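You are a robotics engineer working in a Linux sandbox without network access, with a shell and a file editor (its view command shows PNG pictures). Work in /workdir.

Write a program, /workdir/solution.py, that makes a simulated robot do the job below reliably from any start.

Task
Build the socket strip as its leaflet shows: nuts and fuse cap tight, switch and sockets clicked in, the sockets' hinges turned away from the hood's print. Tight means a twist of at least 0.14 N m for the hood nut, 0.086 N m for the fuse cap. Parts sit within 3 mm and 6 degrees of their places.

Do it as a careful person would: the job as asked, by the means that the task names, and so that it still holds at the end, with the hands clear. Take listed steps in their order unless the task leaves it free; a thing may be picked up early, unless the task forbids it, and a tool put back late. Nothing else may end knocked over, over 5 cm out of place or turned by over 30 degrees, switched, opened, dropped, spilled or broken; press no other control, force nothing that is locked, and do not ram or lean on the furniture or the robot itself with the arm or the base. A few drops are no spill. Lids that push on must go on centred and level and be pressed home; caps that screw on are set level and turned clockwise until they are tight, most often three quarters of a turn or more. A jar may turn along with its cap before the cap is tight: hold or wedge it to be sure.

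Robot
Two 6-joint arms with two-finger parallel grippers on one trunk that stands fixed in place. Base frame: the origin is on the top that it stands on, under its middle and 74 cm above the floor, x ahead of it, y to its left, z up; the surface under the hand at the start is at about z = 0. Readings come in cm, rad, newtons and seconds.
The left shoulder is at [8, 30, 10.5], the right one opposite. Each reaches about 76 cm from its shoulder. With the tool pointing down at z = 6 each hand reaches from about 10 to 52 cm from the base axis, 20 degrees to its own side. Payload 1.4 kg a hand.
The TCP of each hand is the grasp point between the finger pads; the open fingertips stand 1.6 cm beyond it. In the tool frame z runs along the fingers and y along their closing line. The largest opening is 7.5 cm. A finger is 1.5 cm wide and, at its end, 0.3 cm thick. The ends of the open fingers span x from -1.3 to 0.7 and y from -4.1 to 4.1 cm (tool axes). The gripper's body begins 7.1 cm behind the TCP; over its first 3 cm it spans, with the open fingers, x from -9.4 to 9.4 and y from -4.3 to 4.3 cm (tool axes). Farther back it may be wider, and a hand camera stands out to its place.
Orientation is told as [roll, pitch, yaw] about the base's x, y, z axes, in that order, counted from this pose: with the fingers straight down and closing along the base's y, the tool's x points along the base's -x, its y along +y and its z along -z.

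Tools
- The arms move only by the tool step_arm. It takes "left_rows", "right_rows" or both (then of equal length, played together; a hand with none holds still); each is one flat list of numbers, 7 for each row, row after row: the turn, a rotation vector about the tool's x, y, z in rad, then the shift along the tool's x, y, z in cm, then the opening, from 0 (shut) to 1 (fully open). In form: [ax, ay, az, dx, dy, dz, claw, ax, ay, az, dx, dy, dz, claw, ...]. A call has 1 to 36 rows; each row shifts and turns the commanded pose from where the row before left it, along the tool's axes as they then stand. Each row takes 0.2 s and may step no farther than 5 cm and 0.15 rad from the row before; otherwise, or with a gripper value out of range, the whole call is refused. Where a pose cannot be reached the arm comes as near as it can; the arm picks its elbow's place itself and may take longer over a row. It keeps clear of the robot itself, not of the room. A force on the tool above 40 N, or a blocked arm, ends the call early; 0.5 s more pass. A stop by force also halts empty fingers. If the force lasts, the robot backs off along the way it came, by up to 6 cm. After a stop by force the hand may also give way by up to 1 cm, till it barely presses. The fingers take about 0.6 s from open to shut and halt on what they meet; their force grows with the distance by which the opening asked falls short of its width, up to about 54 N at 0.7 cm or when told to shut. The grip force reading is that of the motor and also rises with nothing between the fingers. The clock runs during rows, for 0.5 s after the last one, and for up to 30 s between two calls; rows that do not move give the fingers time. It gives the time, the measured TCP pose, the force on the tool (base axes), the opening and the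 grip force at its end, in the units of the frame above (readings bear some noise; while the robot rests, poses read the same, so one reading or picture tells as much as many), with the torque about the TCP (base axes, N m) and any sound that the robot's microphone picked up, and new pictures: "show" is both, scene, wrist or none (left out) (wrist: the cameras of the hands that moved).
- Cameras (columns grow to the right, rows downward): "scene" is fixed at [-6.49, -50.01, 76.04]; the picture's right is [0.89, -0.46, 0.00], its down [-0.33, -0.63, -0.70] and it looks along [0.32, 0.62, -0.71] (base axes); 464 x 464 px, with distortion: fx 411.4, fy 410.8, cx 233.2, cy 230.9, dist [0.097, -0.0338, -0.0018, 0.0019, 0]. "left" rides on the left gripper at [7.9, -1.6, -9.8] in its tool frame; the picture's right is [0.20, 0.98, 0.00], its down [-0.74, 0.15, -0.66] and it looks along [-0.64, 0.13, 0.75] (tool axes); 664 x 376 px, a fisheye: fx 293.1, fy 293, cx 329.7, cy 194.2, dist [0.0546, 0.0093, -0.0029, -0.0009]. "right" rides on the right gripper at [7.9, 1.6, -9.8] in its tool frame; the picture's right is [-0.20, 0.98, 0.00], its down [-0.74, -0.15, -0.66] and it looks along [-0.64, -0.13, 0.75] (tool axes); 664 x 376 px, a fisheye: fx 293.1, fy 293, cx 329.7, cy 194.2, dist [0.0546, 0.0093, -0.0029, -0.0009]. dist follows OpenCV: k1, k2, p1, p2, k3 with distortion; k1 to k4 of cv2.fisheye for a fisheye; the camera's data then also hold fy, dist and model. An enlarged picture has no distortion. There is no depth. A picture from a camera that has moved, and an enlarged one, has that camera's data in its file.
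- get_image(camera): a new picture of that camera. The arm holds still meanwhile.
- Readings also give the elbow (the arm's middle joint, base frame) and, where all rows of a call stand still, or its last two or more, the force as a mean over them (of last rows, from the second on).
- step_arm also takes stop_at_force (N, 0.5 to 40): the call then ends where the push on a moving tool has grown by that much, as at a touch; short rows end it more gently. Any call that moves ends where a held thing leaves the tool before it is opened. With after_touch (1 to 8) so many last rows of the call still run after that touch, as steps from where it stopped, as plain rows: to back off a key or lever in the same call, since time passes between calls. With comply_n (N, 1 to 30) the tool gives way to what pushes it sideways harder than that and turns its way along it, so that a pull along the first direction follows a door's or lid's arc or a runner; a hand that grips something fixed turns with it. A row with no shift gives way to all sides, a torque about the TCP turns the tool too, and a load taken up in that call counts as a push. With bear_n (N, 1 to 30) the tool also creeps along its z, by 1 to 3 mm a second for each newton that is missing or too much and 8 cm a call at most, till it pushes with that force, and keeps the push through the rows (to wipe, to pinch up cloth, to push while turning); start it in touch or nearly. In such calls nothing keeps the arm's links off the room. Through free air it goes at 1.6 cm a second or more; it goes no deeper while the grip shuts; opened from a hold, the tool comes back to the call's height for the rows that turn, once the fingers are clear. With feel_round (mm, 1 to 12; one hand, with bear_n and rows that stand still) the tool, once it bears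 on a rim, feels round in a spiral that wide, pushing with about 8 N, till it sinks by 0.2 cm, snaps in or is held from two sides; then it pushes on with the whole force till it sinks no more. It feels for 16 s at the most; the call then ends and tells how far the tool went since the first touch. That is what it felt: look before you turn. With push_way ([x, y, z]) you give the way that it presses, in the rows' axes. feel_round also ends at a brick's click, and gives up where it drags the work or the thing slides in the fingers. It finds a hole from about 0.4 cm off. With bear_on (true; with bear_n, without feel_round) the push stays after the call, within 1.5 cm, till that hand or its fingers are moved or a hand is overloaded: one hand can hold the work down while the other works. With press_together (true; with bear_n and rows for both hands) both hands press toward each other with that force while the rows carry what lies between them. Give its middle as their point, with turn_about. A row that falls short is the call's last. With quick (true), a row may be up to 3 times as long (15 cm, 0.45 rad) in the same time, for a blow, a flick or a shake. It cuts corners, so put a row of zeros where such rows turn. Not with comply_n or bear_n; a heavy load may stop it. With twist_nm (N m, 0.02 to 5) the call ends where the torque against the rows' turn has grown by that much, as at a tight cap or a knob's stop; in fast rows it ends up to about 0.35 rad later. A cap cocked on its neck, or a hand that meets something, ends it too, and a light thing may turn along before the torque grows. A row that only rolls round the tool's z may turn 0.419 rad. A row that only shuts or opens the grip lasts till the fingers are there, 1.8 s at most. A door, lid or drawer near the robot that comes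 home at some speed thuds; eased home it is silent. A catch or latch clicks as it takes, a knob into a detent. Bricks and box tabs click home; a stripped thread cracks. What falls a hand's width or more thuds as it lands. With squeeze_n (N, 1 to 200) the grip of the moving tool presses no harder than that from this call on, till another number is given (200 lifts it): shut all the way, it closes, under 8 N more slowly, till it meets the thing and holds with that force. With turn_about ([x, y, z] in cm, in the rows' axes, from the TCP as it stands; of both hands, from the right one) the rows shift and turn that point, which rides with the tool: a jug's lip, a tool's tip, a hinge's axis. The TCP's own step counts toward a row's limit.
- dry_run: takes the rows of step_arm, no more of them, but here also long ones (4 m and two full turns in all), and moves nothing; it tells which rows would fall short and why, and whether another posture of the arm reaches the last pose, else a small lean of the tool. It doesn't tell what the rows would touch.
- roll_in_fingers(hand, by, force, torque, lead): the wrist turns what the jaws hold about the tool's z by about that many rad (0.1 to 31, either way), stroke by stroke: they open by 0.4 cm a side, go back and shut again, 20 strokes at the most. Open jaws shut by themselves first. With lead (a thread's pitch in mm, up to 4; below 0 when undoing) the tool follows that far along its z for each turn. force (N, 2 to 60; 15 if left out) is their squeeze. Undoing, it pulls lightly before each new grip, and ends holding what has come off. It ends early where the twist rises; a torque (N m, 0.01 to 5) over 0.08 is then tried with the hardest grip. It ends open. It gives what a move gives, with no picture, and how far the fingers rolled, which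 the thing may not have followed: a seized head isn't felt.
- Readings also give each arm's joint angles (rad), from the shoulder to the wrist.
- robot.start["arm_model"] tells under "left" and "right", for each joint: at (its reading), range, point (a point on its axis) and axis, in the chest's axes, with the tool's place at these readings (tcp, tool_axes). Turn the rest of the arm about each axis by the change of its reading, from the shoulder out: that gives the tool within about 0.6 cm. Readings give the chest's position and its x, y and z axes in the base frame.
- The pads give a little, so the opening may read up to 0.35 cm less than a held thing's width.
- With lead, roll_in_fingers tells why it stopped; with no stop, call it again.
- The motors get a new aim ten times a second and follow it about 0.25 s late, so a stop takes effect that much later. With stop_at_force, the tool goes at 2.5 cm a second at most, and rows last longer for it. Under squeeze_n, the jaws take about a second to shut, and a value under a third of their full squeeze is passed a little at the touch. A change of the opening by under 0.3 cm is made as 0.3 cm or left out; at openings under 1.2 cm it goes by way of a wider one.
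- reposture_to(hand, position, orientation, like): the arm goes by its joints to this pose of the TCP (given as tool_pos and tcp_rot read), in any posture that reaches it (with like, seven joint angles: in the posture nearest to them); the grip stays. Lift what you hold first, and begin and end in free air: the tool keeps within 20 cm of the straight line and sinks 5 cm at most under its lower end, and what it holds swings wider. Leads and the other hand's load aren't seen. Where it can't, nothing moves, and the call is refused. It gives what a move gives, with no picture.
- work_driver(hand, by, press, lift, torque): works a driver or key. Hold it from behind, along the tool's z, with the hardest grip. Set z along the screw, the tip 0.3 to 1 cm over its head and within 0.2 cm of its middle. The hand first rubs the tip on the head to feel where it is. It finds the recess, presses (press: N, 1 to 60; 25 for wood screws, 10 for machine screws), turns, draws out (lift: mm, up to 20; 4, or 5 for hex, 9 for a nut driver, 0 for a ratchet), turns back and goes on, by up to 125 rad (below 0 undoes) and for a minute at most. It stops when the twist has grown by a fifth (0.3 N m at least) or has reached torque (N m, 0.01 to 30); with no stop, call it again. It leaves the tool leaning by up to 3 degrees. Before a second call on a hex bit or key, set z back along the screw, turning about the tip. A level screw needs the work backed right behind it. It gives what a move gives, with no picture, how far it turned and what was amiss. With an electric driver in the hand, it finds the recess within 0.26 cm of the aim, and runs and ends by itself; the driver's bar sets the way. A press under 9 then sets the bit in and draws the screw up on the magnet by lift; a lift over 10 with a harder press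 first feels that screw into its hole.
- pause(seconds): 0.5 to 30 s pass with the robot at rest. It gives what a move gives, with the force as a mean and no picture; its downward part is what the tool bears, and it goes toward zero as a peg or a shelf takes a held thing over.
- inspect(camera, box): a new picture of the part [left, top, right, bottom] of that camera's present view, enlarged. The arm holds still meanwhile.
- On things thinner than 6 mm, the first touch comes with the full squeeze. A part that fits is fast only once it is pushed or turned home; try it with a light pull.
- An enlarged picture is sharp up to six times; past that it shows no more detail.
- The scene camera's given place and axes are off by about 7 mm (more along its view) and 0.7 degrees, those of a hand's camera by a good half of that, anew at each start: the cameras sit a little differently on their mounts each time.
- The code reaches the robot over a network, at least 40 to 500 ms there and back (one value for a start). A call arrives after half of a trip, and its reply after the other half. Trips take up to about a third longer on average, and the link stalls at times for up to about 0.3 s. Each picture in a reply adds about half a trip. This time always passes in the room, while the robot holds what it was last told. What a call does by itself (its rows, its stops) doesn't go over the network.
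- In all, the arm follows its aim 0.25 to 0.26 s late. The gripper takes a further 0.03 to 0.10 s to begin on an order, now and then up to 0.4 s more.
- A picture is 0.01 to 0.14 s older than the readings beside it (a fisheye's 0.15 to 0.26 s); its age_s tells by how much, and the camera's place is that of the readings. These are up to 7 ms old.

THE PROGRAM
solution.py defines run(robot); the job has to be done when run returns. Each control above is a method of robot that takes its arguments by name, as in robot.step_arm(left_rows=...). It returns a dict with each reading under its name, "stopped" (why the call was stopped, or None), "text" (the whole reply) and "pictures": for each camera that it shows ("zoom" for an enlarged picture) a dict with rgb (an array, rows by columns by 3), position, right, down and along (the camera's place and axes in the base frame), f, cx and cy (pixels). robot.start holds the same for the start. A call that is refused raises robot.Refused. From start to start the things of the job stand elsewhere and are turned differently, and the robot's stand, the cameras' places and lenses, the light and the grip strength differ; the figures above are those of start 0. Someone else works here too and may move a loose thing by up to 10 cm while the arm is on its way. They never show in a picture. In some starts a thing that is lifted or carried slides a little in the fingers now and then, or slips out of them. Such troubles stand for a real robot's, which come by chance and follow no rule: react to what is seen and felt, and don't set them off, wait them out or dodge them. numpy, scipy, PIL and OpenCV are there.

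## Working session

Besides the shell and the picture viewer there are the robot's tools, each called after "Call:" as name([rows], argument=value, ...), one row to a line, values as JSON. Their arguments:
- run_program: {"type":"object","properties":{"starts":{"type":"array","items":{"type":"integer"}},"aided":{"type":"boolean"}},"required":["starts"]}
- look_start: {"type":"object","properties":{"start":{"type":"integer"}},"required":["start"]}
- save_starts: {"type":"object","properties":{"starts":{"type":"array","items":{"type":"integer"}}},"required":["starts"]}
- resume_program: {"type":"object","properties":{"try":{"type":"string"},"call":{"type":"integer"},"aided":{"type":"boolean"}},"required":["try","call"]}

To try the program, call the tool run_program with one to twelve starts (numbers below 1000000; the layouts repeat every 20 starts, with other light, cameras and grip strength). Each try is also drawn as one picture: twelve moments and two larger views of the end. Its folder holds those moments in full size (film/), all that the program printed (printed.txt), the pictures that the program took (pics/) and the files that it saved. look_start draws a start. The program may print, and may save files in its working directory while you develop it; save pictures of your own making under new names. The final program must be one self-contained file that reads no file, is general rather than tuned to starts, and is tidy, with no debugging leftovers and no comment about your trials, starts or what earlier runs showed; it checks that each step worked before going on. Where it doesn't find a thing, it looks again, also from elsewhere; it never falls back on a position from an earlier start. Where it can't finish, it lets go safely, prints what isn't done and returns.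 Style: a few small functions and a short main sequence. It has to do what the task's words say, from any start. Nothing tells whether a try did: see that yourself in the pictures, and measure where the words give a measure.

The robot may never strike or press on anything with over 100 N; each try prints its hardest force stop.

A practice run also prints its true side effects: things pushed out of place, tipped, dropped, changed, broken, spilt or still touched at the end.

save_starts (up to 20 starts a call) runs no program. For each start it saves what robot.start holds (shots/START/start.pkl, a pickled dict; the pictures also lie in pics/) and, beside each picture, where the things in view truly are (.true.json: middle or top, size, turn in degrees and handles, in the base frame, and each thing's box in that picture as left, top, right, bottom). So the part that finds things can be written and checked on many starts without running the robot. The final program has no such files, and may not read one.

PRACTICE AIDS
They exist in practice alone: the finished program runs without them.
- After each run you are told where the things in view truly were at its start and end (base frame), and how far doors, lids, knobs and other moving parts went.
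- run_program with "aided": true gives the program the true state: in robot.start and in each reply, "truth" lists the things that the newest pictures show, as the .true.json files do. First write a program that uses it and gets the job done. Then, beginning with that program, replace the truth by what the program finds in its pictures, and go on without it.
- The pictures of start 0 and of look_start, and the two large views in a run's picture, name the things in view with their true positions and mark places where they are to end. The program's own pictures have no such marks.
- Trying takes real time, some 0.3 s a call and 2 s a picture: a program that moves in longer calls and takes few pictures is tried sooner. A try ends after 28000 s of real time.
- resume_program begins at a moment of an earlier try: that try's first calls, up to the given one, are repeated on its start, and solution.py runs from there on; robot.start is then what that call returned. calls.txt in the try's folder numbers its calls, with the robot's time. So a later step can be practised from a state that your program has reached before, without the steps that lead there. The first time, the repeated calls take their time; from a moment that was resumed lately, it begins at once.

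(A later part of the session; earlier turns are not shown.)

```bash
cd /workdir; cat src/m_fit.py src/n_fasten.py
```

```text
# ---------------------------------------------------------------- bringing parts into their seats

# Heights over the seat at which a part first meets it and at which it comes to rest, and the spacing of trial spots.
# A part with a square foot goes in with one corner first: that corner, its dips in degrees and how far inside it starts.
Fitting = namedtuple("Fitting", "entry rest spacing corner dips insets", defaults=[(0, 0)] * 3)
FITS = {
    "bar": Fitting(0.58, 0, 0),
    "gland": Fitting(1.8, 0, 0.06, (0.13, 1.29), (12, 8), (0.14, 0.25)),
    "block": Fitting(0.5, 0.1, 0.06, (0.9, 1.9), (10, 5), (0.25, 0.25)),
    "hood": Fitting(1.9, 0, 0.1),
    "nut": Fitting(1.7, 0.6, 0.06),
    "fuse": Fitting(2.63, 1.2, 0.035),
    "cap": Fitting(0.76, 0.55, 0.035),
    "switch": Fitting(1.78, 0.7, 0.06, (0.98, 1.39), (8, 6), (0.25, 0.25)),
    "socket": Fitting(1.33, 0.2, 0.035),
}


def seat_picture(scene, arm, part):
    return arm.picture(apply(scene.strip.frame @ part.seat, (0, 0, 0.5 + FITS[part.kind].entry)),
                       min(max(part.radius + 2, 6), 12))


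def look_at_seat(scene, arm, part, least=FAINT):
    """A picture of a part's seat, and where that is."""
    picture = seat_picture(scene, arm, part)
    scene.calibration.forget(scene.strip, 0.4, 2)
    strip = scene.measure(picture, scene.strip, least)
    if strip.quality < least:
        raise Failure("the strip is not where it was")
    return picture, strip.frame @ part.seat


def sight(scene, arm, least=FAINT):
    """Look at the load and the strip together; returns where the load's seat is."""
    picture, goal = look_at_seat(scene, arm, arm.load, least)
    if not measure_load(scene, picture, 0.1, 0.7):
        look_at_load(scene, arm)
    return goal


def seating(scene, arm, part, heights):
    """Look for a part that was let go at these heights over its seat; returns the seat and its pose from there."""
    picture, goal = look_at_seat(scene, arm, part)
    spread = leeway([0.23, 0.2, 0.23], 3) if part.symmetry else leeway([0.05, 0.05, 0.23], 1)
    fit = best(scene.match(picture, Body(part.shape, goal @ shift(z=z)), spread) for z in heights)
    if fit.quality < FAIR:
        part.frame, part.entered = flat(goal), False
        raise Failure(f"the {part.name} is not to be seen at its seat")
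    part.frame = fit.frame
    return goal, inv(goal) @ fit.frame


def trace(arm, goal, tool, places, step=0.1, size=1.2):
    """Shake the tool along a line of places; they are shifts of its pose in the goal's frame."""
    places = np.array(places, float)
    way = [np.linspace(a, b, 2 + int(norm(b - a) / step))[1:] for a, b in zip(places, places[1:])]
    arm.play(shaking([arm.solve(goal @ shift(*place) @ tool) for place in np.vstack(way)], size, size))


def near_side(scene, arm):
    """The direction across the strip toward an arm."""
    across, middle = scene.strip.frame[:3, 1], scene.strip.frame[:3, 3]
    return across * np.sign(across @ (arm.chain.foot - middle))


def approach(scene, arm):
    """Carry the load to its seat. A socket's pins need more height; the hood stays aside, as it would hide the strip."""
    part = arm.load
    over = shift(z=FITS[part.kind].entry + (1.8 if part.kind == "socket" else 1)) @ scene.strip.frame @ part.seat @ inv(arm.grip)
    if part.kind == "hood":
        over = raised(arm, shift(*8 * near_side(scene, arm)) @ over, 6.7)
    travel(arm, over)


def hover(scene, arm):
    """Bring the load over its seat; returns where that is. In doubt, the strip is looked for from higher up."""
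    approach(scene, arm)
    with contextlib.suppress(Failure):
        return sight(scene, arm, GOOD)
    search(scene, scene.strip)
    approach(scene, arm)
    return sight(scene, arm)


def offset(arm, goal):
    """Where the load is from its goal."""
    return (inv(goal) @ arm.tool @ arm.grip)[:3, 3]


def level_way(top, bottom):
    return [shift(z=z) for z in [top] * 4 + list(np.linspace(top, bottom, max(8, int((top - bottom) / 0.17))))]


def corner_way(fit, sides):
    """Poses over the seat: a corner dips in, slides into the mouth's corner, and the part comes upright."""
    keys = np.array([(-1, 0.35, 1), (-1, -0.3, 1), (0.5, -0.35, 1), (0.6, -0.65, 0), (0.3, -0.75, 0)])
    corner, insets, dips = np.multiply(sides, [fit.corner, fit.insets, fit.dips])
    way = []
    for share in [0] * 5 + list(np.linspace(0, 4, 30)):
        inset, z, dip = (np.interp(share, range(5), column) for column in keys.T)
        way.append(shift(*corner + inset * insets, fit.entry + z) @ spin(-dip * dips[1], dip * dips[0]) @ shift(*-corner))
    return way


def corner_ways(scene, arm, goal):
    """The ways in with a corner first for which the hand has room, the best first."""
    part, fit = arm.load, FITS[arm.load.kind]
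    ways = [corner_way(fit, sides) for sides in itertools.product((1, -1), repeat=2)]
    costs = [risk(scene, arm, part, goal @ shift(z=0.15) @ way[12] @ inv(arm.grip), arm.width) for way in ways]
    upright = level_way(fit.entry + 0.4, fit.entry - 0.75)
    return [ways[index] for index in np.argsort(costs) if costs[index] < np.inf] or [upright]


def peck(arm, goal, spot, way):
    """Follow a way down on a spot of the goal with the load; returns where it has got to."""
    arm.play(shaking([arm.solve(goal @ shift(*spot) @ frame @ inv(arm.grip)) for frame in way], 1.8, 1.3))
    return offset(arm, goal)


def spiral(count, spacing):
    return spacing * np.sqrt(count) * np.array([np.cos(2.4 * count), np.sin(2.4 * count)])


def sunk(fit):
    """How far below its first touch a part is surely in the mouth of its seat."""
    return min(0.6 * (fit.entry - fit.rest), 0.33)


def tip_in(scene, arm, goal):
    """Get a square foot into the mouth of its seat, one corner first; returns where the seat is."""
    fit, ways = FITS[arm.load.kind], corner_ways(scene, arm, goal)
    for tries in range(8):
        peck(arm, goal, spiral(tries // 2, fit.spacing), ways[tries % len(ways)])
        goal = sight(scene, arm)
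        if offset(arm, goal)[2] < fit.entry - sunk(fit):
            return goal
    raise Failure(f"the {arm.load.name} does not enter its seat")


def tap_round(arm, goal, spots, drop):
    """Tap spot after spot with the load; returns whether it went down by the drop into the mouth of its seat."""
    fit, bias = FITS[arm.load.kind], np.zeros(2)
    for tries, spot in enumerate(spots):
        top = max(offset(arm, goal)[2], fit.entry + 0.4)
        *landed, height = peck(arm, goal, spot - bias, level_way(top, fit.entry - max(drop + 0.45, 0.75)))
        if height < fit.entry - drop:
            return True
        bias += np.clip(landed - spot, -0.2, 0.2) / (tries + 1.5)
    return False


def sight_in_touch(scene, arm):
    """Where the seat is, seen with the load on its rim; that height corrects the distance, which is seen poorly."""
    goal = sight(scene, arm)
    ray, error = (arm.tool @ arm.mount - arm.tool @ arm.grip)[:3, 3], offset(arm, goal)[2] - FITS[arm.load.kind].entry
    return shift(*ray / ray[2] * error * (abs(error) < 0.45)) @ goal


def tap_in(scene, arm, goal):
    """Get the load into the mouth of its seat; returns where that is.

    The cap drops so little that it first touches beside the mouth, to have a height to compare with."""
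    fit = FITS[arm.load.kind]
    if tap_round(arm, goal, [np.array([0.2 * (arm.load.kind == "cap"), 0])], 0.53):
        return goal
    for turn in range(6):
        goal = sight_in_touch(scene, arm)
        if tap_round(arm, goal, [spiral(6 * turn + count, fit.spacing * count / 5) for count in range(6)], sunk(fit)):
            return goal
    raise Failure(f"the {arm.load.name} does not enter its seat")


def sink(arm, goal):
    """Work the load down from the mouth of its seat; returns whether it got to where it comes to rest."""
    fit, misses = FITS[arm.load.kind], 0
    place = offset(arm, goal)
    while place[2] > fit.rest + 0.2 and misses < 10:
        way = level_way(place[2] + 0.3 * (misses > 0), max(place[2] - 0.7, fit.rest - 0.4))
        reached = peck(arm, goal, place[:2] + spiral(misses, fit.spacing), way)
        place, misses = (reached, 0) if reached[2] < max(place[2] - 0.25, fit.rest + 0.2) else (place, misses + 1)
    return not misses


def insert(scene, arm):
    """Bring the load from wherever it is into its seat, and as far down as it will go."""
    goal = (tip_in if any(FITS[arm.load.kind].dips) else tap_in)(scene, arm, hover(scene, arm))
    if arm.load.kind != "cap":
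        sink(arm, goal)
# ---------------------------------------------------------------- the ways in which parts are fitted

TWIST = 0.2  # N m at which a nut or the cap is left
SNAP_FORCES = (37, 41, 45)
PRESS_POINTS = {"switch": (0, -0.3, 2.42), "socket": (0, 0, 3.73)}  # the switch's is on the rocker's low half


def sweep(arm, goal, tool, x):
    """Push a bar from side to side between the open fingers, so that its ends pass over their slots."""
    set_fingers(arm, 1.0)
    trace(arm, goal, tool, [(x, y, 0) for y in (0, 0.6, -0.6, 0.6, 0)], 0.12)


def nudge(arm, goal, tool, push):
    """Draw a bar along by the push with a light grip, and sweep it."""
    x = (inv(goal) @ arm.tool)[0, 3] - tool[0, 3]
    set_fingers(arm, 0, squeeze_n=6)
    trace(arm, goal, tool, [(x, 0, 0), (x + push, 0, 0)], 0.08)
    sweep(arm, goal, tool, x + push - 0.15 * np.sign(push))


def bar_rest(scene, arm, part, goal, tool):
    """Look at a bar from where both its ends show; returns its seat, its pose from there and which ends are up."""
    ease_up(arm, 1.4)
    arm.opening = 3.5
    move(arm, goal @ shift(z=1.6) @ tool @ shift(1.5))
    picture, goal = look_at_seat(scene, arm, part)
    fits, lift = {}, FITS["bar"].entry
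    for low, high in itertools.product((0, 1), repeat=2):
        frame = goal @ shift(z=lift * (low + high) / 2) @ pose(turn=(0, lift * (low - high) / (2 * part.high[0]), 0))
        fits[low, high] = scene.match(picture, Body(part.shape, frame), leeway([0.23, 0.15, 0.05], [2, 0.25, 1]))
    ends = max(fits, key=lambda ends: fits[ends].quality)
    if fits[ends].quality < FAIR:
        part.frame = flat(goal)
        raise Failure(f"the {part.name} is not to be seen at its seat")
    part.frame = fits[ends].frame
    return goal, inv(goal) @ part.frame, ends


def lay_bar(scene, arm, part):
    """Set a bar on its slots and nudge it till its own weight drops it in, one end after the other."""
    goal, near = hover(scene, arm), np.sign(arm.grip[0, 0])
    held = inv(arm.grip)
    tool = pointing((held[0, 3], 0, 0.85 + FINGERTIP), heading(held @ DOWN))
    x, touch = -0.3 * near, held[2, 3] + FITS["bar"].entry - tool[2, 3]
    trace(arm, goal, tool, [(x, 0, touch + 1), (x, 0, touch + 0.4), (x, 0, touch - 0.1)], 0.07, 1.6)
    arm.load, part.frame = None, goal
    sweep(arm, goal, tool, x)
    push = 0.8 * near
    for _ in range(8):
        nudge(arm, goal, tool, push)
        goal, off, (low, high) = bar_rest(scene, arm, part, goal, tool)
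        if not low and not high and norm(off[:2, 3]) < 0.2:
            return ease_up(arm, 1)
        push = 0.55 * (low - high) - off[0, 3] if low != high else -0.4 * np.sign(off[0, 3]) - off[0, 3]
        arm.opening = 1.3
        trace(arm, goal, tool, [(0, off[1, 3], z) for z in (1.6, 1, 0)], 0.15)
    raise Failure(f"the {part.name} does not drop into its slots")


def check_home(scene, arm, part, height):
    _, off = seating(scene, arm, part, [0, 0.5])
    if norm(off[:2, 3]) > 0.3 or off[2, 3] > height:
        raise Failure(f"the {part.name} has not gone home")


def set_in(scene, arm, part):
    """Fit a part that its own weight takes home."""
    insert(scene, arm)
    let_go(arm)
    check_home(scene, arm, part, 0.3)


def lower_hood(scene, arm):
    """Bring the hood over the studs and down into the base's rim; returns whether it got there."""
    goal, fit = hover(scene, arm), FITS["hood"]
    move(arm, raised(arm, goal @ inv(arm.grip), 6.4))
    trace(arm, goal, inv(arm.grip), [(0, 0, 6), (0, 0, fit.entry + 0.5)], 0.3)
    spots = [spiral(max(count - 1, 0), fit.spacing) for count in range(8)]
    return tap_round(arm, goal, spots, sunk(fit)) and sink(arm, goal)


def hood_is_down(scene, picture, part):
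    """Whether the hood, seen from the side, stands upright and as deep in the base's rim as it should."""
    hood = best(scene.match(picture, Body(part.shape, part.frame @ shift(z=z)), leeway([0.5, 0.5, 0.3], [3, 1, 2]))
                for z in (0, 0.5))
    base = Body(scene.strip.shape, hood.frame @ shift(z=-0.3) @ inv(part.seat))
    height = 0.3 - scan(picture, base, [picture.fingers, Body(part.shape, hood.frame)], 2, 0.6)[2, 3]
    return hood.quality > FAIR and height < 0.3 and abs(hood.frame[2, 1]) < np.radians(2.2)


def set_hood(scene, arm, part):
    """Fit the hood and look at both its ends; if it rides on the rim, it is taken off again."""
    if not any(lower_hood(scene, arm) for _ in range(4)):
        raise Failure("the hood does not go down")
    let_go(arm)
    scene.strip.frame = flat(part.frame @ inv(part.seat))
    part.frame, (x, y, _) = scene.strip.frame @ part.seat, near_side(scene, arm)
    travel(arm, raised(arm, pointing(part.middle + [6 * x, 6 * y, 0], np.degrees(np.arctan2(-y, -x)), 15), 10.5))
    if not all(hood_is_down(scene, arm.picture(apply(part.frame, (end, 0, 1.7)), 6.5), part) for end in both(12)):
        fetch(scene, part)
        raise Failure("the hood rides on the base's rim")


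def start_in(scene, arm, part):
    """Leave the part in its seat to be fastened, unless it is there from an earlier attempt."""
    if not part.entered:
        insert(scene, arm)
        if norm(offset(arm, sight(scene, arm))[:2]) > 0.65:
            raise Failure(f"the {part.name} has gone down beside its seat")
        let_go(arm)
        part.entered = True


def come_over(arm, tool):
    if norm((arm.tool - tool)[:2, 3]) > 2:
        travel(arm, tool)


def drop_fuse(scene, arm, part):
    start_in(scene, arm, part)
    part.shape = fuse_shape(side=(70, 70, 70), top=(128, 128, 128))
    come_over(arm, scene.strip.frame @ part.seat @ shift(z=2.5) @ inv(arm.grip))
    check_home(scene, arm, part, 0.6)


def stroke(arm, point, width, yaws):
    """Grip a knob at the point and turn it through the yaws, pressing down so that the strip cannot turn along.

    Returns after how many degrees the twist rose, if it did."""
    now = np.mean(yaws) + wrap(heading(arm.tool @ DOWN) - np.mean(yaws))
    back = np.linspace(now, yaws[0], 2 + int(abs(now - yaws[0]) / 8))
    arm.play([arm.solve(pointing(point, yaw)) for yaw in back] + shaking([arm.solve(pointing(point, yaws[0]))] * 5, 1.8, 0.6))
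    set_fingers(arm, 0, squeeze_n=HARDEST)
    if abs(arm.width + 0.1 - width) > 0.4:
        raise Failure("the fingers missed the knob")
    route = [pushing(arm, arm.solve(pointing(point, yaw)), 22) for yaw in yaws]
    arm.play(route[:1] * 2)
    stopped = not arm.play(route, twist_nm=TWIST)
    arm.play([arm.read])
    set_fingers(arm, width + 1.2)
    return abs(wrap(yaws[0] - heading(arm.tool @ DOWN))) if stopped else np.inf


def screw_on(scene, arm, part):
    """Fit a nut or the cap: it is tight when it is down and the twist rises again at once in a slow stroke."""
    width, stopped = HOLDS[part.kind][0].width, False
    start_in(scene, arm, part)
    arm.opening = width + 1.2
    over = apply(scene.strip.frame @ part.seat, (0, 0, 2.6 + FINGERTIP))
    come_over(arm, pointing(over, yaw_span(arm, over)[1]))
    for count in range(24):
        if stopped or count % 4 == 0:
            goal, off = seating(scene, arm, part, [0, 0.4])
            point = apply(goal, (0, 0, 0.7 + FINGERTIP))
            first, *_, last = yaw_span(arm, point)
        slowly = stopped and (off[2, 3] < 0.3 or count > 5)
        yaws = np.arange(50, -50, -3) + (first + last) / 2 if slowly else np.arange(first, last, -7.5)
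        turned = stroke(arm, point, width, yaws)
        if slowly and turned < 30:
            return ease_up(arm, 2)
        stopped = turned < np.inf
    raise Failure(f"the {part.name} does not get tight")


def snap_in(scene, arm, part):
    """Press a part home with the shut fingertips on its top, till it is heard to snap."""
    start_in(scene, arm, part)
    tool = pointing(np.add(PRESS_POINTS[part.kind], (0, 0, FINGERTIP)), heading(inv(arm.grip) @ DOWN))
    come_over(arm, scene.strip.frame @ part.seat @ shift(z=1.5) @ tool)
    goal, off = seating(scene, arm, part, [0.1, 0.6])
    set_fingers(arm, 0, squeeze_n=15)
    for force in SNAP_FORCES:
        trace(arm, goal, tool, [(0, 0, off[2, 3] + z) for z in (0.9, 0.5, -0.25)])
        press(arm, force)
        ease_up(arm, 0.9)
        if arm.snaps + arm.partner.snaps > sum(each.kind in PRESS_POINTS for each in scene.seated):
            return
    raise Failure(f"the {part.name} does not click in")


FITTERS = {"bar": lay_bar, "gland": set_in, "block": set_in, "hood": set_hood, "nut": screw_on, "fuse": drop_fuse,
           "cap": screw_on, "switch": snap_in, "socket": snap_in}
```

```bash
cd /workdir; ls runs | tail -14; cat dev/brief.py | head -30; cat dev/harness.py; grep -l "left the tool" runs/04[04]*/*.txt
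```

```text
043_start226
043_start233
044_start240
044_start241
044_start244
044_start245
044_start247
044_start248
044_start249
044_start251
044_start252
044_start253
044_start255
044_start259
# python3 dev/brief.py run [from] [to]: res.txt with pecks and strokes folded
import sys,re
run=sys.argv[1]; a=int(sys.argv[2]) if sys.argv[2:] else 0; b=int(sys.argv[3]) if sys.argv[3:] else 1e9; out=[]
for l in open(f'/workdir/runs/{run}/res.txt'):
    m=re.match(r'\[(\d+) (\d+)s\] +(.*)',l); n,t,s=int(m[1]),m[2],m[3].strip()
    if not a<=n<=b or 'torque grew' in s: continue
    s=re.sub(r'base \[.*?\]',lambda m:m[0] if max(abs(float(x)) for x in m[0][6:-1].split())>.25 else '',s)
    if s.startswith('peck'): w=s.split(); s=f'{w[1]}{w[2]}:{int(w[3])}'; tag='peck'
    elif s.startswith('stroke'): s='S'+s.split('at ')[1] if 'STOP' in s else '.'; tag='stroke'
    else: tag=None
    if tag and out and out[-1][0]==tag: out[-1][1]+=' '+s
    elif s.startswith('===='): out.append([None,f'== {n} {t}s {s[16:]}'])
    else: out.append([tag,f'{n} '+(tag+' ' if tag else '')+s[:130]])
print('\n'.join(o[1] for o in out))
# dev helpers for runs: exec after prod.py
import re,pickle,time,traceback,sys
KIND={'strip base':'base','brown bus bar':'brown bar','green bus bar':'green bar','blue bus bar':'blue bar','terminal block':'block','strip gland':'gland','strip hood':'hood','cartridge fuse':'fuse','hood nut':'nut','snap-in socket':'socket','rocker switch':'switch','fuse cap':'cap'}
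def part_frame(t):
    n=KIND[t['name']]; F=shift(*t['centre'][:2])@spin(z=t['yaw'])
    if n=='gland': F=F@spin(z=90)@shift(x=1.31)
    if n=='fuse': F=F@shift(z=.4)
    return F
def aided(scene,things):
    for t in things:
        if t['name'] in KIND:
            for p in scene.parts:
                if p.name==KIND[t['name']] and p.frame is None:
                    p.frame=part_frame(t); scene.calibration.forget(p,.3,3)
                    if p.kind=='fuse': scene.holder.frame=flat(p.frame); scene.calibration.forget(scene.holder,.3,3)
                    break
    x,y=scene.strip.frame[:2,3]
    if scene.workplace is None: scene.set_workplace(shift(49.6,6.3) if x<28 else shift(54.8,11.5 if y<17 else 21.5 if y<25 else 31.5))
    scene.spots=[(x+a,y+b,0) for b,w in((28,1),(10,-1),(-8,1),(-26,-1)) for a in(-18,-2,14)[::w]]
def _pack(r):
    r=dict(r); r['pictures']={k:dict(v,rgb=cv2.imencode('.png',v['rgb'],[16,1])[1]) for k,v in (r.get('pictures') or {}).items()}; return r
def _unpack(r):
    for v in r['pictures'].values(): v['rgb']=cv2.imdecode(v['rgb'],1)
    return r
def heard(text): return [l for l in text.split('\n') if l.strip() and not re.match(r'(t|left_[\w ]+|right_[\w ]+|chest \w+|truth|(left|right) joints allow.*):',l)]
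LIMIT,FAILS=2400,8
class Abort(BaseException): pass
class Tap:
    """wraps the robot: counts and logs calls"""
    def __init__(s,robot,first=0,quiet=False):
        s.robot=robot; s.start=robot.start; s.Refused=robot.Refused; s.n=first; s.t=s.t0=robot.start.get('t',0); s.failures=0; s.truth=None; s.quiet=quiet
        s.f=open('trace.txt','w'); s.log=open('/dev/null' if quiet else 'log.pkl','wb'); pickle.dump(_pack(robot.start),s.log)
        global TAP; TAP=s
    def __getattr__(s,name):
        f=getattr(s.robot,name)
        def call(**k):
            if s.t-s.t0>LIMIT or s.failures>FAILS: raise Abort
            try: r=f(**k)
            except s.Refused as e:
                s.n+=1; pickle.dump((s.n,name,k,str(e)),s.log); s.say('REFUSED',name,e); res('REFUSED',name,str(e)[:200]); raise
            s.truth=r.get('truth') or s.truth; s.n+=1; s.t=r.get('t',s.t)
            if not s.quiet: pickle.dump((s.n,name,k,_pack(r)),s.log); s.log.flush()
            if name not in('inspect','get_image'):
                h='left' if 'left_rows' in k or k.get('hand')=='left' else 'right'
                o={a:(len(b)//7 if 'rows' in a else b) for a,b in k.items() if a not in('position','orientation')}
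                s.say(name,o,'t',r.get('t'),r.get(h+'_tool_pos'),'F',r.get(h+'_ft_force'),'w',r.get(h+'_gripper_width'),' | '.join(heard(r['text']))[:400])
                if name=='step_arm' and (r['stopped'] and 'twist' not in r['stopped'] or 'sound' in r['text'] or 'out of reach' in r['text']): res('   !',' | '.join(heard(r['text']))[:200])
            return r
        return call
    def say(s,*a): print(f'[{s.n}]',*a,file=s.f,flush=True)
TAP=None
def res(*a):
    if TAP: print(f'[{TAP.n} {TAP.t:.0f}s]',*a,file=open('res.txt','a')); TAP.say('RES',*a)
def vec(F):
    e=twist(F); return '(%+.0f %+.0f %+.0f|%+.1f %+.1f %+.1f)'%(*e[:3]*100,*np.degrees(e[3:]))
def at(F): return 'None' if F is None else '(%.1f %.1f %.1f|%.0f)'%(*F[:3,3],heading(F))
def state(scene):
    P=scene.parts; C=scene.calibration
    return dict(start=scene.first,arms=[{k:(P.index(v) if k=='load' and v else v) for k,v in a.__dict__.items() if k not in('robot','chain','lens','partner')} for a in scene.arms],
        frames=[p.frame for p in P],seats=[p.seat for p in P],seated=[P.index(p) for p in scene.seated],spread=C.spread.copy(),last=[C.last[a] for a in scene.arms],
        station=scene.workplace,spots=scene.spots,extra={k:v for k,v in scene.__dict__.items() if isinstance(v,(int,float,np.ndarray))})
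def checkpoint(scene,name=''):
    if not TAP.quiet: pickle.dump(state(scene),open(f'state{TAP.n}.pkl','wb'))
    res('==== CHECKPOINT',name)
def restore(robot,st):
    now=robot.start; robot.start=st['start']; scene=Scene(robot); P=scene.parts
    for a,d,l in zip(scene.arms,st['arms'],st['last']):
        a.__dict__.update(d); a.load=P[d['load']] if d['load'] is not None else None; scene.calibration.last[a]=l
    for p,s in zip(P,st['seats']): p.seat=s
    for i in st['seated']:
        if P[i].kind=='fuse': P[i].shape=fuse_shape((70,70,70),(128,128,128))
        scene.seat(P[i])
    for p,f in zip(P,st['frames']): p.frame=f
    scene.calibration.spread=st['spread']; scene.set_workplace(st['station']); scene.spots=st['spots']; scene.__dict__.update(st['extra'])
    return scene
def resume(robot,run,n,quiet=False): return restore(Tap(robot,n,quiet),pickle.load(open(f'/workdir/runs/{run}/state{n}.pkl','rb')))
def hook(name,owner=None):
    def deco(g):
        f=getattr(owner,name) if owner else globals()[name]
        def w(*a,**k): return g(f,*a,**k)
        if owner: setattr(owner,name,w)
        else:
            globals()[name]=w
            for k,v in FITTERS.items():
                if v is f: FITTERS[k]=w
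    return deco
@hook('__init__',Scene)
def _(f,self,robot): f(self,robot); self.first=dict(robot.start)
DRAW=True
@hook('match',Scene)
def _(f,self,picture,body,spread):
    fit=f(self,picture,body,spread)
    if TAP and DRAW:
        name=([p.name for p in self.parts if p.shape is body.shape] or ['x'])[0]; d=twist(inv(body.frame)@fit.frame)
        TAP.say(f'  fit {name} q={fit.quality:.2f} n={fit.count} d={d[:3].round(2)} {np.degrees(d[3:]).round(1)}')
        A=picture.arm; pickle.dump(dict(n=picture.n,hand=A.hand,eye=picture.frame,tool=picture.tool,width=picture.width,name=name,prior=body.frame,spread=spread,frame=fit.frame,q=fit.quality,
            load=A.load and self.parts.index(A.load),grip=A.grip,frames=[p.frame for p in self.parts],seats=[p.seat for p in self.parts],seated=[self.parts.index(p) for p in self.seated],truth=TAP.truth,why=sys._getframe(3).f_code.co_name+'/'+sys._getframe(2).f_code.co_name),open('fits.pkl','ab'))
        b=body._replace(frame=fit.frame); picture.im=draw(picture,b,self.around(picture,b),getattr(picture,'im',None),k=1)
        cv2.imwrite(f'fit{picture.n:04d}.jpg',picture.im[...,::-1],[1,90])
    return fit
@hook('picture',Arm)
def _(f,self,*a):
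    p=f(self,*a); p.n=TAP.n if TAP else 0; return p
def mute(f,*a,**k):
    global DRAW; old,DRAW=DRAW,False
    try: return f(*a,**k)
    finally: DRAW=old
@hook('spot',Scene)
def _(f,self,pictures,part,*a,**k):
    fit=f(self,pictures,part,*a,**k) if k.get('closely') and part.symmetry==0 else mute(f,self,pictures,part,*a,**k)
    if TAP: TAP.say(f'  spot {part.name} q={fit.quality:.2f} n={fit.count}',at(fit.frame))
    return fit
@hook('place',Scene)
def _(f,self,part,*a): mute(f,self,part,*a); res('place',part.name,at(part.frame))
@hook('find_fingers')
def _(f,p):
    m=p.arm.mount; ok=f(p); res('fingers',p.arm.hand,ok,vec(inv(m)@p.arm.mount)); return ok
@hook('sight')
def _(f,scene,arm,*a):
    b0=scene.strip.frame; g=f(scene,arm,*a)
    res('  sight',vec(inv(g)@arm.tool@arm.grip),'base',(scene.strip.frame-b0)[:2,3].round(1),'w',arm.width); return g
@hook('sight_in_touch')
def _(f,scene,arm):
    g=f(scene,arm); res('  touch',vec(inv(g)@arm.tool@arm.grip)); return g
@hook('seating')
def _(f,scene,arm,part,heights):
    b0=scene.strip.frame; g,o=f(scene,arm,part,heights); res('  seating',vec(o),'base',(scene.strip.frame-b0)[:2,3].round(1)); return g,o
@hook('pick')
def _(f,scene,part,grip):
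    res('pick',part.name,at(part.frame),grip.arm.hand,'cost %.1f'%grip.cost,'yaw',grip.hold.yaw,'tilt',grip.tilt,'lean',grip.lean,'to',at(grip.goal)); f(scene,part,grip)
    res('   grip off',vec(holding(part,grip)@grip.arm.grip),'w',grip.arm.width)
@hook('reach_for')
def _(f,scene,part,grip,least):
    b=part.frame; ok=f(scene,part,grip,least)
    if not ok: res('   ELSEWHERE',part.name,at(b),'->',at(part.frame))
    return ok
@hook('find_workplace')
def _(f,scene,pics): f(scene,pics); res('workplace',at(scene.workplace))
@hook('peck')
def _(f,arm,*a):
    p=f(arm,*a); res('    peck %+.0f %+.0f %+.0f F%.0f'%(*p*100,arm.reading('ft_force')[2])); return p
@hook('stroke')
def _(f,arm,point,width,yaws):
    s=f(arm,point,width,yaws); res('    stroke %.0f..%.0f'%(yaws[0],yaws[-1]),'STOP at %.0f'%s if s<999 else ''); return s
@hook('press')
def _(f,arm,force):
    f(arm,force); res('  press',force,'snaps',arm.snaps+arm.partner.snaps)
@hook('hood_is_down')
def _(f,*a):
    ok=f(*a); res('  hood down',ok); return ok
@hook('scan')
def _(f,picture,body,others,axis,reach):
    w=f(picture,body,others,axis,reach)
    if axis==2: res('  rim h%+.0f roll %+.1f'%(30-100*w[2,3],np.degrees(body.frame[2,1])))
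    return w
@hook('search')
def _(f,scene,part,*a): res('SEARCH',part.name); return f(scene,part,*a)
@hook('bar_rest')
def _(f,scene,*a):
    b0=scene.strip.frame; g,o,e=f(scene,*a); res('  bar',e,vec(o),'base',(scene.strip.frame-b0)[:2,3].round(1)); return g,o,e
@hook('mount')
def _(f,scene,part): checkpoint(scene,part.name); return f(scene,part)
@hook('__init__',Failure)
def _(f,self,*a):
    f(self,*a)
    if 'too short' not in a[0] and 'rise' not in a[0]:
        res('FAILURE',*a)
        if TAP: TAP.failures+=1
_run=run
def run(robot):
    t0=time.process_time()
    try: _run(Tap(robot))
    except Abort: print('ABORTED')
    res('END cpu %.0f'%(time.process_time()-t0))
def go_on(scene,reset=False):
    try:
        if reset: scene.arms[0].reset_aims()
        for part in scene.kit:
            if part not in scene.seated: mount(scene,part)
        print('built')
    except Failure as e: print('Stopped',e)
    except Abort: return print('ABORTED')
    withdraw(scene); res('END')
runs/044_start245/res.txt
runs/044_start245/trace.txt
runs/044_start248/res.txt
runs/044_start248/trace.txt
runs/044_start259/res.txt
runs/044_start259/trace.txt
```

```bash
cd /workdir; cat dev/refit.py dev/moves.py dev/show.py dev/statepics.py; ls runs/044_start248 | head -30
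```

```text
# offline: the fits of a run with their pictures and the scene as it stood
exec(open('/workdir/dev/survey.py').read())
def unpickle(f):
    f=open(f,'rb')
    while True:
        try: yield pickle.load(f)
        except EOFError: return
def records(run,want=lambda r:True):
    """yields record, scene, picture, body"""
    log=read_log(run); start=_unpack(next(log))
    class R: pass
    R.start=start
    if 'arm_model' not in start or 'left' not in start['pictures']: R.start=pickle.load(open('/workdir/shots/0/start.pkl','rb'))
    scene=Scene(R); arms={a.hand:a for a in scene.arms}; P=scene.parts; n=-1
    for r in unpickle(f'/workdir/runs/{run}/fits.pkl'):
        if not want(r): continue
        while n<r['n']:
            n,nm,k,reply=next(log)
            if not isinstance(reply,str) and 'left_tool_pos' in reply:
                for a in scene.arms: a.note(reply)
        if 'zoom' in reply['pictures'] and reply['pictures']['zoom']['rgb'].ndim<3: _unpack(reply)
        for p,s in zip(P,r['seats']): p.seat=s
        for i in r['seated']:
            if P[i] not in scene.seated: scene.seat(P[i])
        for p,f in zip(P,r['frames']): p.frame=f
        A=arms[r['hand']]
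        for a in scene.arms: a.load=None
        A.load=P[r['load']] if r['load'] else None; A.grip=r['grip']; A.tool_at=lambda q,t=r['tool']:t; A.mount=inv(r['tool'])@r['eye']; A.reply=dict(A.reply,**{A.hand+'_gripper_width':r['width']})
        pic=HandPicture(A,reply['pictures']['zoom']); pic.n=n
        same=[p for p in P if p.name==r['name'] and p not in scene.seated]
        part=A.load if A.load in same else min(same,key=lambda p:99 if p.frame is None else norm((p.frame-r['prior'])[:3,3]))
        r['part']=part
        yield r,scene,pic,Body(part.shape,r['prior'])
# python3 dev/moves.py run first last kind: each moving call with the true strip pose, the tool in the strip's frame and the part
exec(open('/workdir/dev/survey.py').read())
run,a,b,kind=sys.argv[1],int(sys.argv[2]),int(sys.argv[3]),sys.argv[4]; log=read_log(run); next(log); base=None; last=None
for n,nm,k,r in log:
    if n>b: break
    if isinstance(r,str): continue
    for t in r.get('truth') or []:
        if t['name']=='strip base': base=t
    if n<a or nm!='step_arm': continue
    h='left' if 'left_rows' in k else 'right'; B=shift(*base['centre'][:2])@spin(z=base['yaw'])
    ps=[(apply(inv(B),t['centre']),t) for t in r.get('truth') or [] if KIND.get(t['name'])==kind]; p=apply(inv(B),r[h+'_tool_pos'])
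    print(n,h[0],len(k[h+'_rows'])//7,'%.0fs'%r['t'],'B',*base['centre'][:2],base['yaw'],'T %.2f %.2f %.2f|%.0f %.0f %.0f'%(*p,*np.degrees(r[h+'_tcp_rot'])),'F %.0f %.0f %.0f'%tuple(r[h+'_ft_force']),'Tz',r[h+'_ft_torque'][2],'w',r[h+'_gripper_width'],'STOP' if r['stopped'] else '',
          *['P %.1f %.1f %.1f|%.0f'%(*q,t['yaw']) for q,t in ps if norm((q-p)[:2])<4])
# python3 dev/show.py run cols scale gamma n n n ... : pictures of a run's log
exec(open('/workdir/dev/survey.py').read())
run,cols,scale,gamma,*ns=sys.argv[1:]; ns=[int(n) for n in ns]; log=read_log(run); next(log); ims={}
for n,nm,k,r in log:
    if n in ns: ims[n]=(255*(_unpack(r)['pictures']['zoom']['rgb']/255.)**float(gamma)).astype('uint8'); cv2.putText(ims[n],str(n),(4,20),0,.7,(255,255,0),2)
    if n>=max(ns): break
mont([ims[n] for n in ns],int(cols),scale=float(scale))
exec(open('/workdir/dev/refit.py').read())
def pics(run,ns):
    """pictures n with the scene of the nearest earlier state"""
    import glob
    st=sorted(int(f.split('state')[1][:-4]) for f in glob.glob(f'/workdir/runs/{run}/state*.pkl'))
    s=pickle.load(open(f'/workdir/runs/{run}/state{max(x for x in st if x<=min(ns))}.pkl','rb'))
    log=read_log(run); next(log)
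    class R: start=s['start']
    scene=restore(R,s)
    for n,nm,k,r in log:
        if n>max(ns): break
        if isinstance(r,str): continue
        if 'left_tool_pos' in r:
            for a in scene.arms: a.note(r)
        if n in ns:
            a=[a for a in scene.arms if a.hand==k['camera']][0]; a.load=None
            yield n,scene,HandPicture(a,_unpack(r)['pictures']['zoom'])
if __name__=='__main__':
  for run,ns in(('040_start213',[247,278,309]),('040_start209',[346,381]),('040_start211',[614,627,641])):
    for n,scene,p in pics(run,ns):
        hood=[q for q in scene.kit if q.kind=='hood'][0]
        scene.place(scene.strip,scene.spot([p],scene.strip,scene.strip.frame[:3,3],6).frame,[p])
        S=scene.strip.frame; shape=scene.strip.shape; scene.strip.frame=None
        f=refine(p,Body(hood.shape,S@hood.seat),[p.fingers,Body(base_shape(),S)],S@hood.seat,leeway(.4,[4,2,1]))
        out=[]
        for lo,hi,roll in((0,0,0),(1,0,0),(0,1,0),(1,1,0),(.5,.5,5),(.5,.5,-5)):
            H=hood.seat@shift(z=.3*(lo+hi)+3.7)@pose(turn=(np.radians(roll),.6*(lo-hi)/31.6,0))@shift(z=-3.7)
            sh=Shape([moved(H,s) for s in hood.shape.solids]+base_shape().solids); fr=f.frame@inv(H)
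            out.append(refine(p,Body(sh,fr),[p.fingers],fr,leeway(.3,1)).quality)
        print(run,n,vec(inv(S@hood.seat)@f.frame),np.round(out,3)); scene.strip.frame=S
calls.txt
film
film.png
fit0057.jpg
fit0061.jpg
fit0064.jpg
fit0069.jpg
fit0071.jpg
fit0081.jpg
fit0085.jpg
fit0086.jpg
fit0091.jpg
fit0093.jpg
fit0103.jpg
fit0107.jpg
fit0111.jpg
fit0113.jpg
fit0123.jpg
fit0130.jpg
fit0131.jpg
fit0136.jpg
fit0144.jpg
fit0148.jpg
fit0150.jpg
fit0153.jpg
fit0159.jpg
fit0162.jpg
fit0170.jpg
fit0176.jpg
fit0184.jpg
```

```bash
cd /workdir; for r in 245 248 259; do n=$(grep -m1 "left the tool" runs/044_start$r/res.txt | sed 's/\[\([0-9]*\) .*/\1/'); echo "=== $r $n"; grep -A9 -B7 "left the tool" runs/044_start$r/trace.txt | cut -c1-260; done
```

```text
=== 245 467
[462]   fit switch q=0.58 n=419 d=[ 0.19 -0.1  -0.11] [-0.1  0.1 -0.1]
[462] RES pick switch (26.3 -11.6 0.0|78) right cost 0.5 yaw 0 tilt 0 lean 0 to (23.0 -8.1 0.0|-30)
[463] step_arm {'right_rows': 1} t 1101.1 [25.86, -10.57, 3.21] F [0.4, 0.3, 1.1] w 4.72 
[464] step_arm {'right_rows': 1, 'squeeze_n': 45} t 1102.2 [25.79, -10.62, 3.1] F [0.1, -1.5, 1.1] w 3.2 
[465] step_arm {'right_rows': 10} t 1104.8 [25.72, -10.9, 9.99] F [-0.4, -0.5, -2.3] w 3.2 
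[466]   fit switch q=0.70 n=401 d=[ 0.17 -0.02 -0.08] [-0.  -0.5  0.2]
[466] RES    grip off (+22 -2 -19|-0.0 -0.5 +0.2) w 3.2
[467] step_arm {'right_rows': 23} t 1109.5 [22.22, -7.08, 9.96] F [-0.1, -0.4, -0.6] w 0.0 stopped in row 17 (right hand): the held thing left the tool; the commanded pose is now the measured one
[467] RES    ! stopped in row 17 (right hand): the held thing left the tool; the commanded pose is now the measured one
[468] reposture_to {'hand': 'left'} t 1110.3 [27.3, 35.02, 21.31] F [0.0, -0.1, -0.3] w 3.14 
[469] reposture_to {'hand': 'right'} t 1111.1 [22.21, -7.07, 9.96] F [1.1, 0.5, 0.2] w 0.0 
[469] RES FAILURE the arm was stopped on its way
[470] step_arm {'right_rows': 1} t 1112.0 [22.2, -7.06, 9.96] F [-0.3, 0.4, -0.9] w 0.79 
[470] RES SEARCH strip
[471] step_arm {'right_rows': 13} t 1115.3 [27.13, -35.01, 21.53] F [1.8, 1.1, 1.9] w 0.79 
[472] dry_run {'left_rows': 28} t None None F None w None every row is in reach
[473] step_arm {'left_rows': 30} t 1121.9 [28.33, 11.74, 15.46] F [0.7, 0.3, 1.2] w 7.49 
[474]   spot strip q=0.81 n=267 (32.5 13.5 0.1|-90)
=== 248 208
[202] RES pick hood (47.2 30.6 0.0|-91) left cost 0.8 yaw 0 tilt 0 lean 0 to (32.1 30.5 2.2|-90)
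[203] step_arm {'left_rows': 2} t 460.3 [47.3, 30.83, 3.58] F [1.1, 0.3, 1.4] w 7.41 
[204] step_arm {'left_rows': 9} t 462.9 [47.38, 30.84, 3.49] F [-0.3, 0.6, -0.6] w 7.41 
[205] step_arm {'left_rows': 1, 'squeeze_n': 30} t 464.6 [47.38, 30.89, 3.49] F [1.1, 0.2, 1.4] w 5.98 
[206] step_arm {'left_rows': 10} t 467.5 [47.33, 30.99, 10.1] F [-2.1, 0.7, -3.2] w 5.98 
[207]   fit hood q=0.71 n=738 d=[-0.13 -0.   -0.03] [ 0.4 -0.3 -0.1]
[207] RES    grip off (-0 -0 -20|+0.4 -0.3 -0.1) w 5.98
[208] step_arm {'left_rows': 11} t 470.6 [31.84, 30.14, 13.2] F [0.5, 0.9, 0.6] w 3.5 stopped in row 6 (left hand): the held thing left the tool; the commanded pose is now the measured one
[208] RES    ! stopped in row 6 (left hand): the held thing left the tool; the commanded pose is now the measured one
[209] reposture_to {'hand': 'right'} t 471.6 [26.96, -34.98, 20.96] F [1.1, 0.6, 0.2] w 7.5 
[210] reposture_to {'hand': 'left'} t 472.7 [31.83, 30.15, 13.19] F [-0.8, -0.1, -0.1] w 0.0 
[210] RES FAILURE the arm was stopped on its way
[211] step_arm {'left_rows': 1} t 474.0 [31.83, 30.16, 13.19] F [0.1, 0.5, -0.1] w 0.81 
[211] RES SEARCH base
[212] dry_run {'left_rows': 12} t None None F None w None every row is in reach
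[213] step_arm {'left_rows': 14} t 478.1 [32.86, 30.21, 16.03] F [-2.9, -1.4, -1.9] w 7.5 
[214]   spot base q=0.00 n=0 None
[215] dry_run {'left_rows': 23} t None None F None w None every row is in reach
=== 259 654
[650]   spot socket q=0.65 n=645 (45.0 -17.5 -0.1|147)
[650]   fit socket q=0.65 n=638 d=[ 0.15 -0.43 -0.15] [ 0.2 -0.1  0.2]
[650]   fit socket q=0.64 n=646 d=[ 0.15 -0.43 -0.15] [ 0.1 -0.   0.2]
[650] RES pick socket (44.9 -17.6 0.0|146) right cost 3.4 yaw 270 tilt 0 lean 0 to (26.0 7.2 3.1|-90)
[651] step_arm {'right_rows': 1} t 1511.9 [45.04, -18.24, 5.61] F [-0.2, -0.7, 4.4] w 5.8 
[652] step_arm {'right_rows': 9} t 1514.4 [45.02, -18.34, 5.54] F [1.3, 0.8, 2.1] w 5.8 
[653] step_arm {'right_rows': 9} t 1516.9 [44.97, -18.2, 5.37] F [5.0, 1.9, 4.5] w 5.78 
[654] step_arm {'right_rows': 1, 'squeeze_n': 45} t 1518.6 [45.1, -18.19, 5.54] F [4.4, 2.3, 0.3] w 0.23 stopped in row 1 (right hand): the held thing left the tool; the commanded pose is now the measured one
[654] RES    ! stopped in row 1 (right hand): the held thing left the tool; the commanded pose is now the measured one
[655] reposture_to {'hand': 'left'} t 1519.5 [27.54, 35.1, 21.64] F [-0.6, 0.4, -0.3] w 0.0 
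[656] reposture_to {'hand': 'right'} t 1520.4 [45.11, -18.23, 5.53] F [1.3, -0.2, -0.4] w 0.0 
[657] step_arm {'right_rows': 1} t 1521.9 [45.09, -18.23, 5.54] F [0.0, -0.4, 0.2] w 5.36 
[657] RES FAILURE the right fingers missed their grip
[658] step_arm {'left_rows': 1} t 1523.3 [27.54, 35.09, 21.64] F [-0.3, 0.3, -0.2] w 0.79 
[659] step_arm {'right_rows': 10} t 1526.0 [45.1, -18.21, 8.29] F [-6.4, -2.3, -3.2] w 5.36 
[660] step_arm {'right_rows': 6} t 1527.9 [45.16, -18.2, 8.88] F [5.5, 1.5, 1.3] w 5.36 
[660] RES SEARCH strip
[661] dry_run {'right_rows': 18} t None None F None w None every row is in reach
```

```bash
cd /workdir; grep -c "left the tool" runs/*/trace.txt | grep -v ":0"; ls -d runs/03[5-9]* runs/04* | wc -l; cat src/c_shapes.py
```

```text
runs/035_start119/trace.txt:3
runs/036_start139/trace.txt:2
runs/044_start245/trace.txt:2
runs/044_start248/trace.txt:2
runs/044_start259/trace.txt:2
63
# ---------------------------------------------------------------- the shapes of the kit (cm)
# The strip's x runs from the gland's end to the sockets' end; the hood's print is on its -y side.

MAT, GREY, FLOOR = (122, 134, 124), (110, 114, 117), (90, 94, 97)
BLACK, WHITE, STEEL, DARK = (46, 46, 46), (208, 206, 197), (290, 290, 285), (52, 51, 48)
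BROWN, GREEN, BLUE, NAVY = (112, 68, 42), (54, 126, 54), (50, 74, 155), (46, 58, 147)
BRASS, ORANGE, RED, YELLOW = (190, 145, 50), (225, 110, 52), (198, 46, 38), (218, 175, 38)
WOOD, GLASS, NICKEL, SHADE = (155, 118, 76), (260, 245, 215), (190, 186, 180), (10, 10, 10)

STUDS, TUBE, SWITCH_X, SOCKET_XS = (-13.0, 14.0), -9.4, -6.2, (-1.4, 4.2, 9.8)
LANES = {"brown": (-2, BROWN), "green": (0, GREEN), "blue": (2, BLUE)}


def base_shape():
    solids = [box((-16.1, 16.05), both(3.25), (0.05, 0.3), FLOOR), box((15.85, 16.15), both(3.35), (0, 0.9), GREY),
              disc(0.7, (0.3, 5.03), BLACK, (TUBE, 0)), disc(0.36, (5.02, 5.032), SHADE, (TUBE, 0), 20)]
    for side in (-1, 1):
        solids += [box(xs, np.multiply(side, ys), zs, GREY) for xs, ys, zs in [
            (both(16.15), (3.05, 3.35), (0, 0.9)), ((-16.15, -15.85), (1.4, 3.35), (0, 0.9)),
            ((-15.38, -14.62), (1.35, 1.55), (0.3, 2.1)), ((-15.38, -15.19), (1, 1.55), (0.3, 2.1)),
            ((-14.81, -14.62), (1, 1.55), (0.3, 2.1)), ((-7.32, -5.08), (1.95, 2.12), (0.3, 0.8))]]
        solids.append(box((SWITCH_X + 0.95 * side, SWITCH_X + 1.12 * side), both(2.12), (0.3, 0.8), GREY))
    for x in STUDS:
        solids += [disc(0.6, (0.3, 3.78), GREY, (x, 0), 20),
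                   lathe([(0.25, 3.78), (0.25, 5.65), (0.12, 5.8)], STEEL, (x, 0), 14)]
    for y, colour in LANES.values():
        solids.append(box((-1, 9.4), (y - 0.3, y + 0.3), (0.29, 0.303), colour))
        for end, wall, mouth in ((-3.81, -3.64, -2.4), (12.21, 12.04, 10.8)):
            solids.append(box((end, wall), (y - 0.52, y + 0.52), (0.3, 0.88), GREY))
            solids += [box((end, mouth), (y + 0.35 * side, y + 0.52 * side), (0.3, 0.88), GREY) for side in (-1, 1)]
    return Shape(solids)


def hood_shape():
    plate = (3.6, 3.8)
    holes = [disc(0.315, plate, NICKEL, (x, 0), 16) for x in STUDS]
    holes += [disc(1.84, plate, NICKEL, (x, 0), 40) for x in SOCKET_XS]
    holes += [disc(0.75, plate, NICKEL, (TUBE, 0), 24), box((-15.8, -15.5), both(0.99), (0, 2.2), NICKEL),
              box((SWITCH_X - 1.04, SWITCH_X + 1.04), both(1.435), plate, NICKEL)]
    return Shape([box(both(15.5), both(2.7), (0.1, 3.602), (60, 62, 58)),
                  box(both(15.8), both(3), (0, 3.8), WHITE), *map(hole, holes)])


def bar_shape(colour):
    clips = [box((x - 0.38, x + 0.38), both(0.18), (1.1, 1.38), BRASS) for x in (-5.6, 0, 5.6)]
    return Shape([box(both(7.8), both(0.295), (0, 1.1), colour), box(both(7.4), both(0.05), (1.1, 1.25), BRASS), *clips])


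def block_shape():
    screws = [lathe([(0.257, 1.47), (0.18, 1.49)], WHITE, (x, y), 12) for x in both(0.4) for y in (-1.21, 0, 1.21)]
    return Shape([box(both(0.893), both(1.895), (0, 1.47), ORANGE), *screws])


def gland_shape():
    turned = [disc(0.89, (0.13, 0.85), BLACK), moved(spin(z=30), disc(1.385, (0.85, 1.75), BLACK, sides=6)),
              lathe([(1.134, 1.75), (1.02, 2.37), (0.63, 2.75)], BLACK)]
    return Shape([box(both(0.13), both(1.29), (0, 2.4), BLACK),
                  *(moved(shift(z=1.2) @ spin(y=-90), solid) for solid in turned)])


def nut_shape():
    head = lathe([(0.98, 0.23), (1.085, 0.34), (1.085, 1.14), (1.025, 1.2)], BLACK)
    return Shape([head, disc(0.5, (0, 0.23), BLACK, sides=12), disc(0.275, (1.19, 1.202), SHADE, sides=16)])


def cap_shape():
    return Shape([disc(0.97, (0, 1.6), YELLOW)])


def fuse_shape(side=NICKEL, top=DARK):
    """Its metal ends mirror what is round them."""
    pieces = [(0.305, (0.62, 2.58), GLASS), (0.318, (0, 0.62), NICKEL), (0.318, (2.58, 3.19), side), (0.318, (3.19, 3.2), top)]
    return Shape([disc(*piece, sides=16) for piece in pieces])


def holder_shape():
    return Shape([box(both(1.78), both(1.78), (0, 1.38), WOOD)])


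def switch_shape():
    rocker = [Solid(np.array([(x, y, z) for x in both(0.895) for y, z in ((0, 2), (end, 2), (0, 2.42), (end, top))]), RED)
              for end, top in ((-1.2, 2.43), (1.2, 2.66))]
    return Shape([box(both(0.975), both(1.39), (0, 1.78), BLACK), box(both(1.25), both(1.65), (1.78, 2), BLACK), *rocker])


def socket_shape():
    """The lid's hinge is on the +y side."""
    corners = [disc(0.49, (2.33, 2.65), NAVY, (x, y), 12).points for x in both(2.01) for y in both(2.01)]
    return Shape([Solid(np.vstack(corners), NAVY), disc(1.79, (1, 2.33), BLACK),
                  lathe([(2.175, 2.65), (2.175, 3.6), (1.85, 3.73)], NAVY, sides=36),
                  box(both(0.79), (2.03, 2.63), (3.27, 3.63), NAVY), box(both(0.81), (-2.68, -1.9), (3.28, 3.43), NAVY),
                  *(box((0.89 * side, 1.11 * side), (2, 2.62), (2.65, 3.57), NAVY) for side in (-1, 1)),
                  *(hole(disc(0.2, (2.33, 2.65), NAVY, (x, y), 10)) for x in both(1.9) for y in both(1.9))])


def board(x, ys, z):
    """A leaflet that leans back by 30 degrees from its lower edge."""
    return Solid(np.array([(x + dx, y, z + dz) for y in ys for dx, dz in ((0, 0), (17.3, 0), (17.3, 30))]), WHITE)


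def workplace_shapes():
    """The leaflet on its foot, the middle of whose front is the origin, and what stands to the left and right."""
    solids = [box((0, 20), both(21.6), (0, 2.8), WOOD), board(0.5, both(21), 2.8),
              board(-11.3, (36.8, 80), 0), box((-38.5, -24.5), (36, 49.5), (0, 4), YELLOW),
              box((-35, -7), (-60, -35), (0, 2.5), GREY), box((0, 20), (-80, -44), (0, 9), WOOD)]
    return [Shape([solid]) for solid in solids]


def mount_shapes():
    """The robot's pole and the plates under its arms."""
    return [Shape([disc(4.9, (0, 8), DARK, sides=12), disc(2.5, (8, 50), DARK, sides=8)]),
            *(Shape([box((2.4, 9.4), (y - 10, y + 10), (0, 0.4), DARK)]) for y in both(30))]


# The space round the pole and the arms' feet that the robot keeps its hands out of.
TRUNK = Shape([disc(2.1, (0, 60), DARK, sides=12), disc(6, (0, 7), DARK, sides=16),
               *(disc(7, (0, 14.8), DARK, (6, y), 16) for y in both(30)),
               *(box((2.1, 10.3), (y - 11.3, y + 11.3), (0, 7.2), DARK) for y in both(30))])

FINGERTIP = 1.6
FINGER = [(FINGERTIP, 0.5, -0.45, 0, 0.33), (-0.825, 0.44, -2.68, 0.055, 0.76), (-5, 0.65, -6.65, 0.39, 2.24)]


@functools.lru_cache(None)
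def finger_shape(width):
    """Both fingers in the tool's frame; FINGER lists cuts as z, front x, back x, inner y and outer y."""
    return Shape([Solid(np.array([(x, side * (width / 2 + y), z) for z, front, back, inner, outer in cuts
                                  for x, y in ((front, inner), (front, outer), (back, inner), (back, inner + 0.25))]), DARK)
                  for side in (-1, 1) for cuts in (FINGER[:2], FINGER[1:])])


@functools.lru_cache(None)
def hand_shape(width):
    """The fingers with the gripper's body and camera."""
    fingers = finger_shape(width).solids
    roots = [solid.points[solid.points[:, 2] < -4] for solid in fingers]
    neck = Solid(np.vstack([*roots, box((-9.4, 1), both(4.3), [-7.1], DARK).points]), DARK)
    return Shape([*fingers, neck, box((-9.4, 10.5), both(4.3), (-12, -7.1), DARK)])
```

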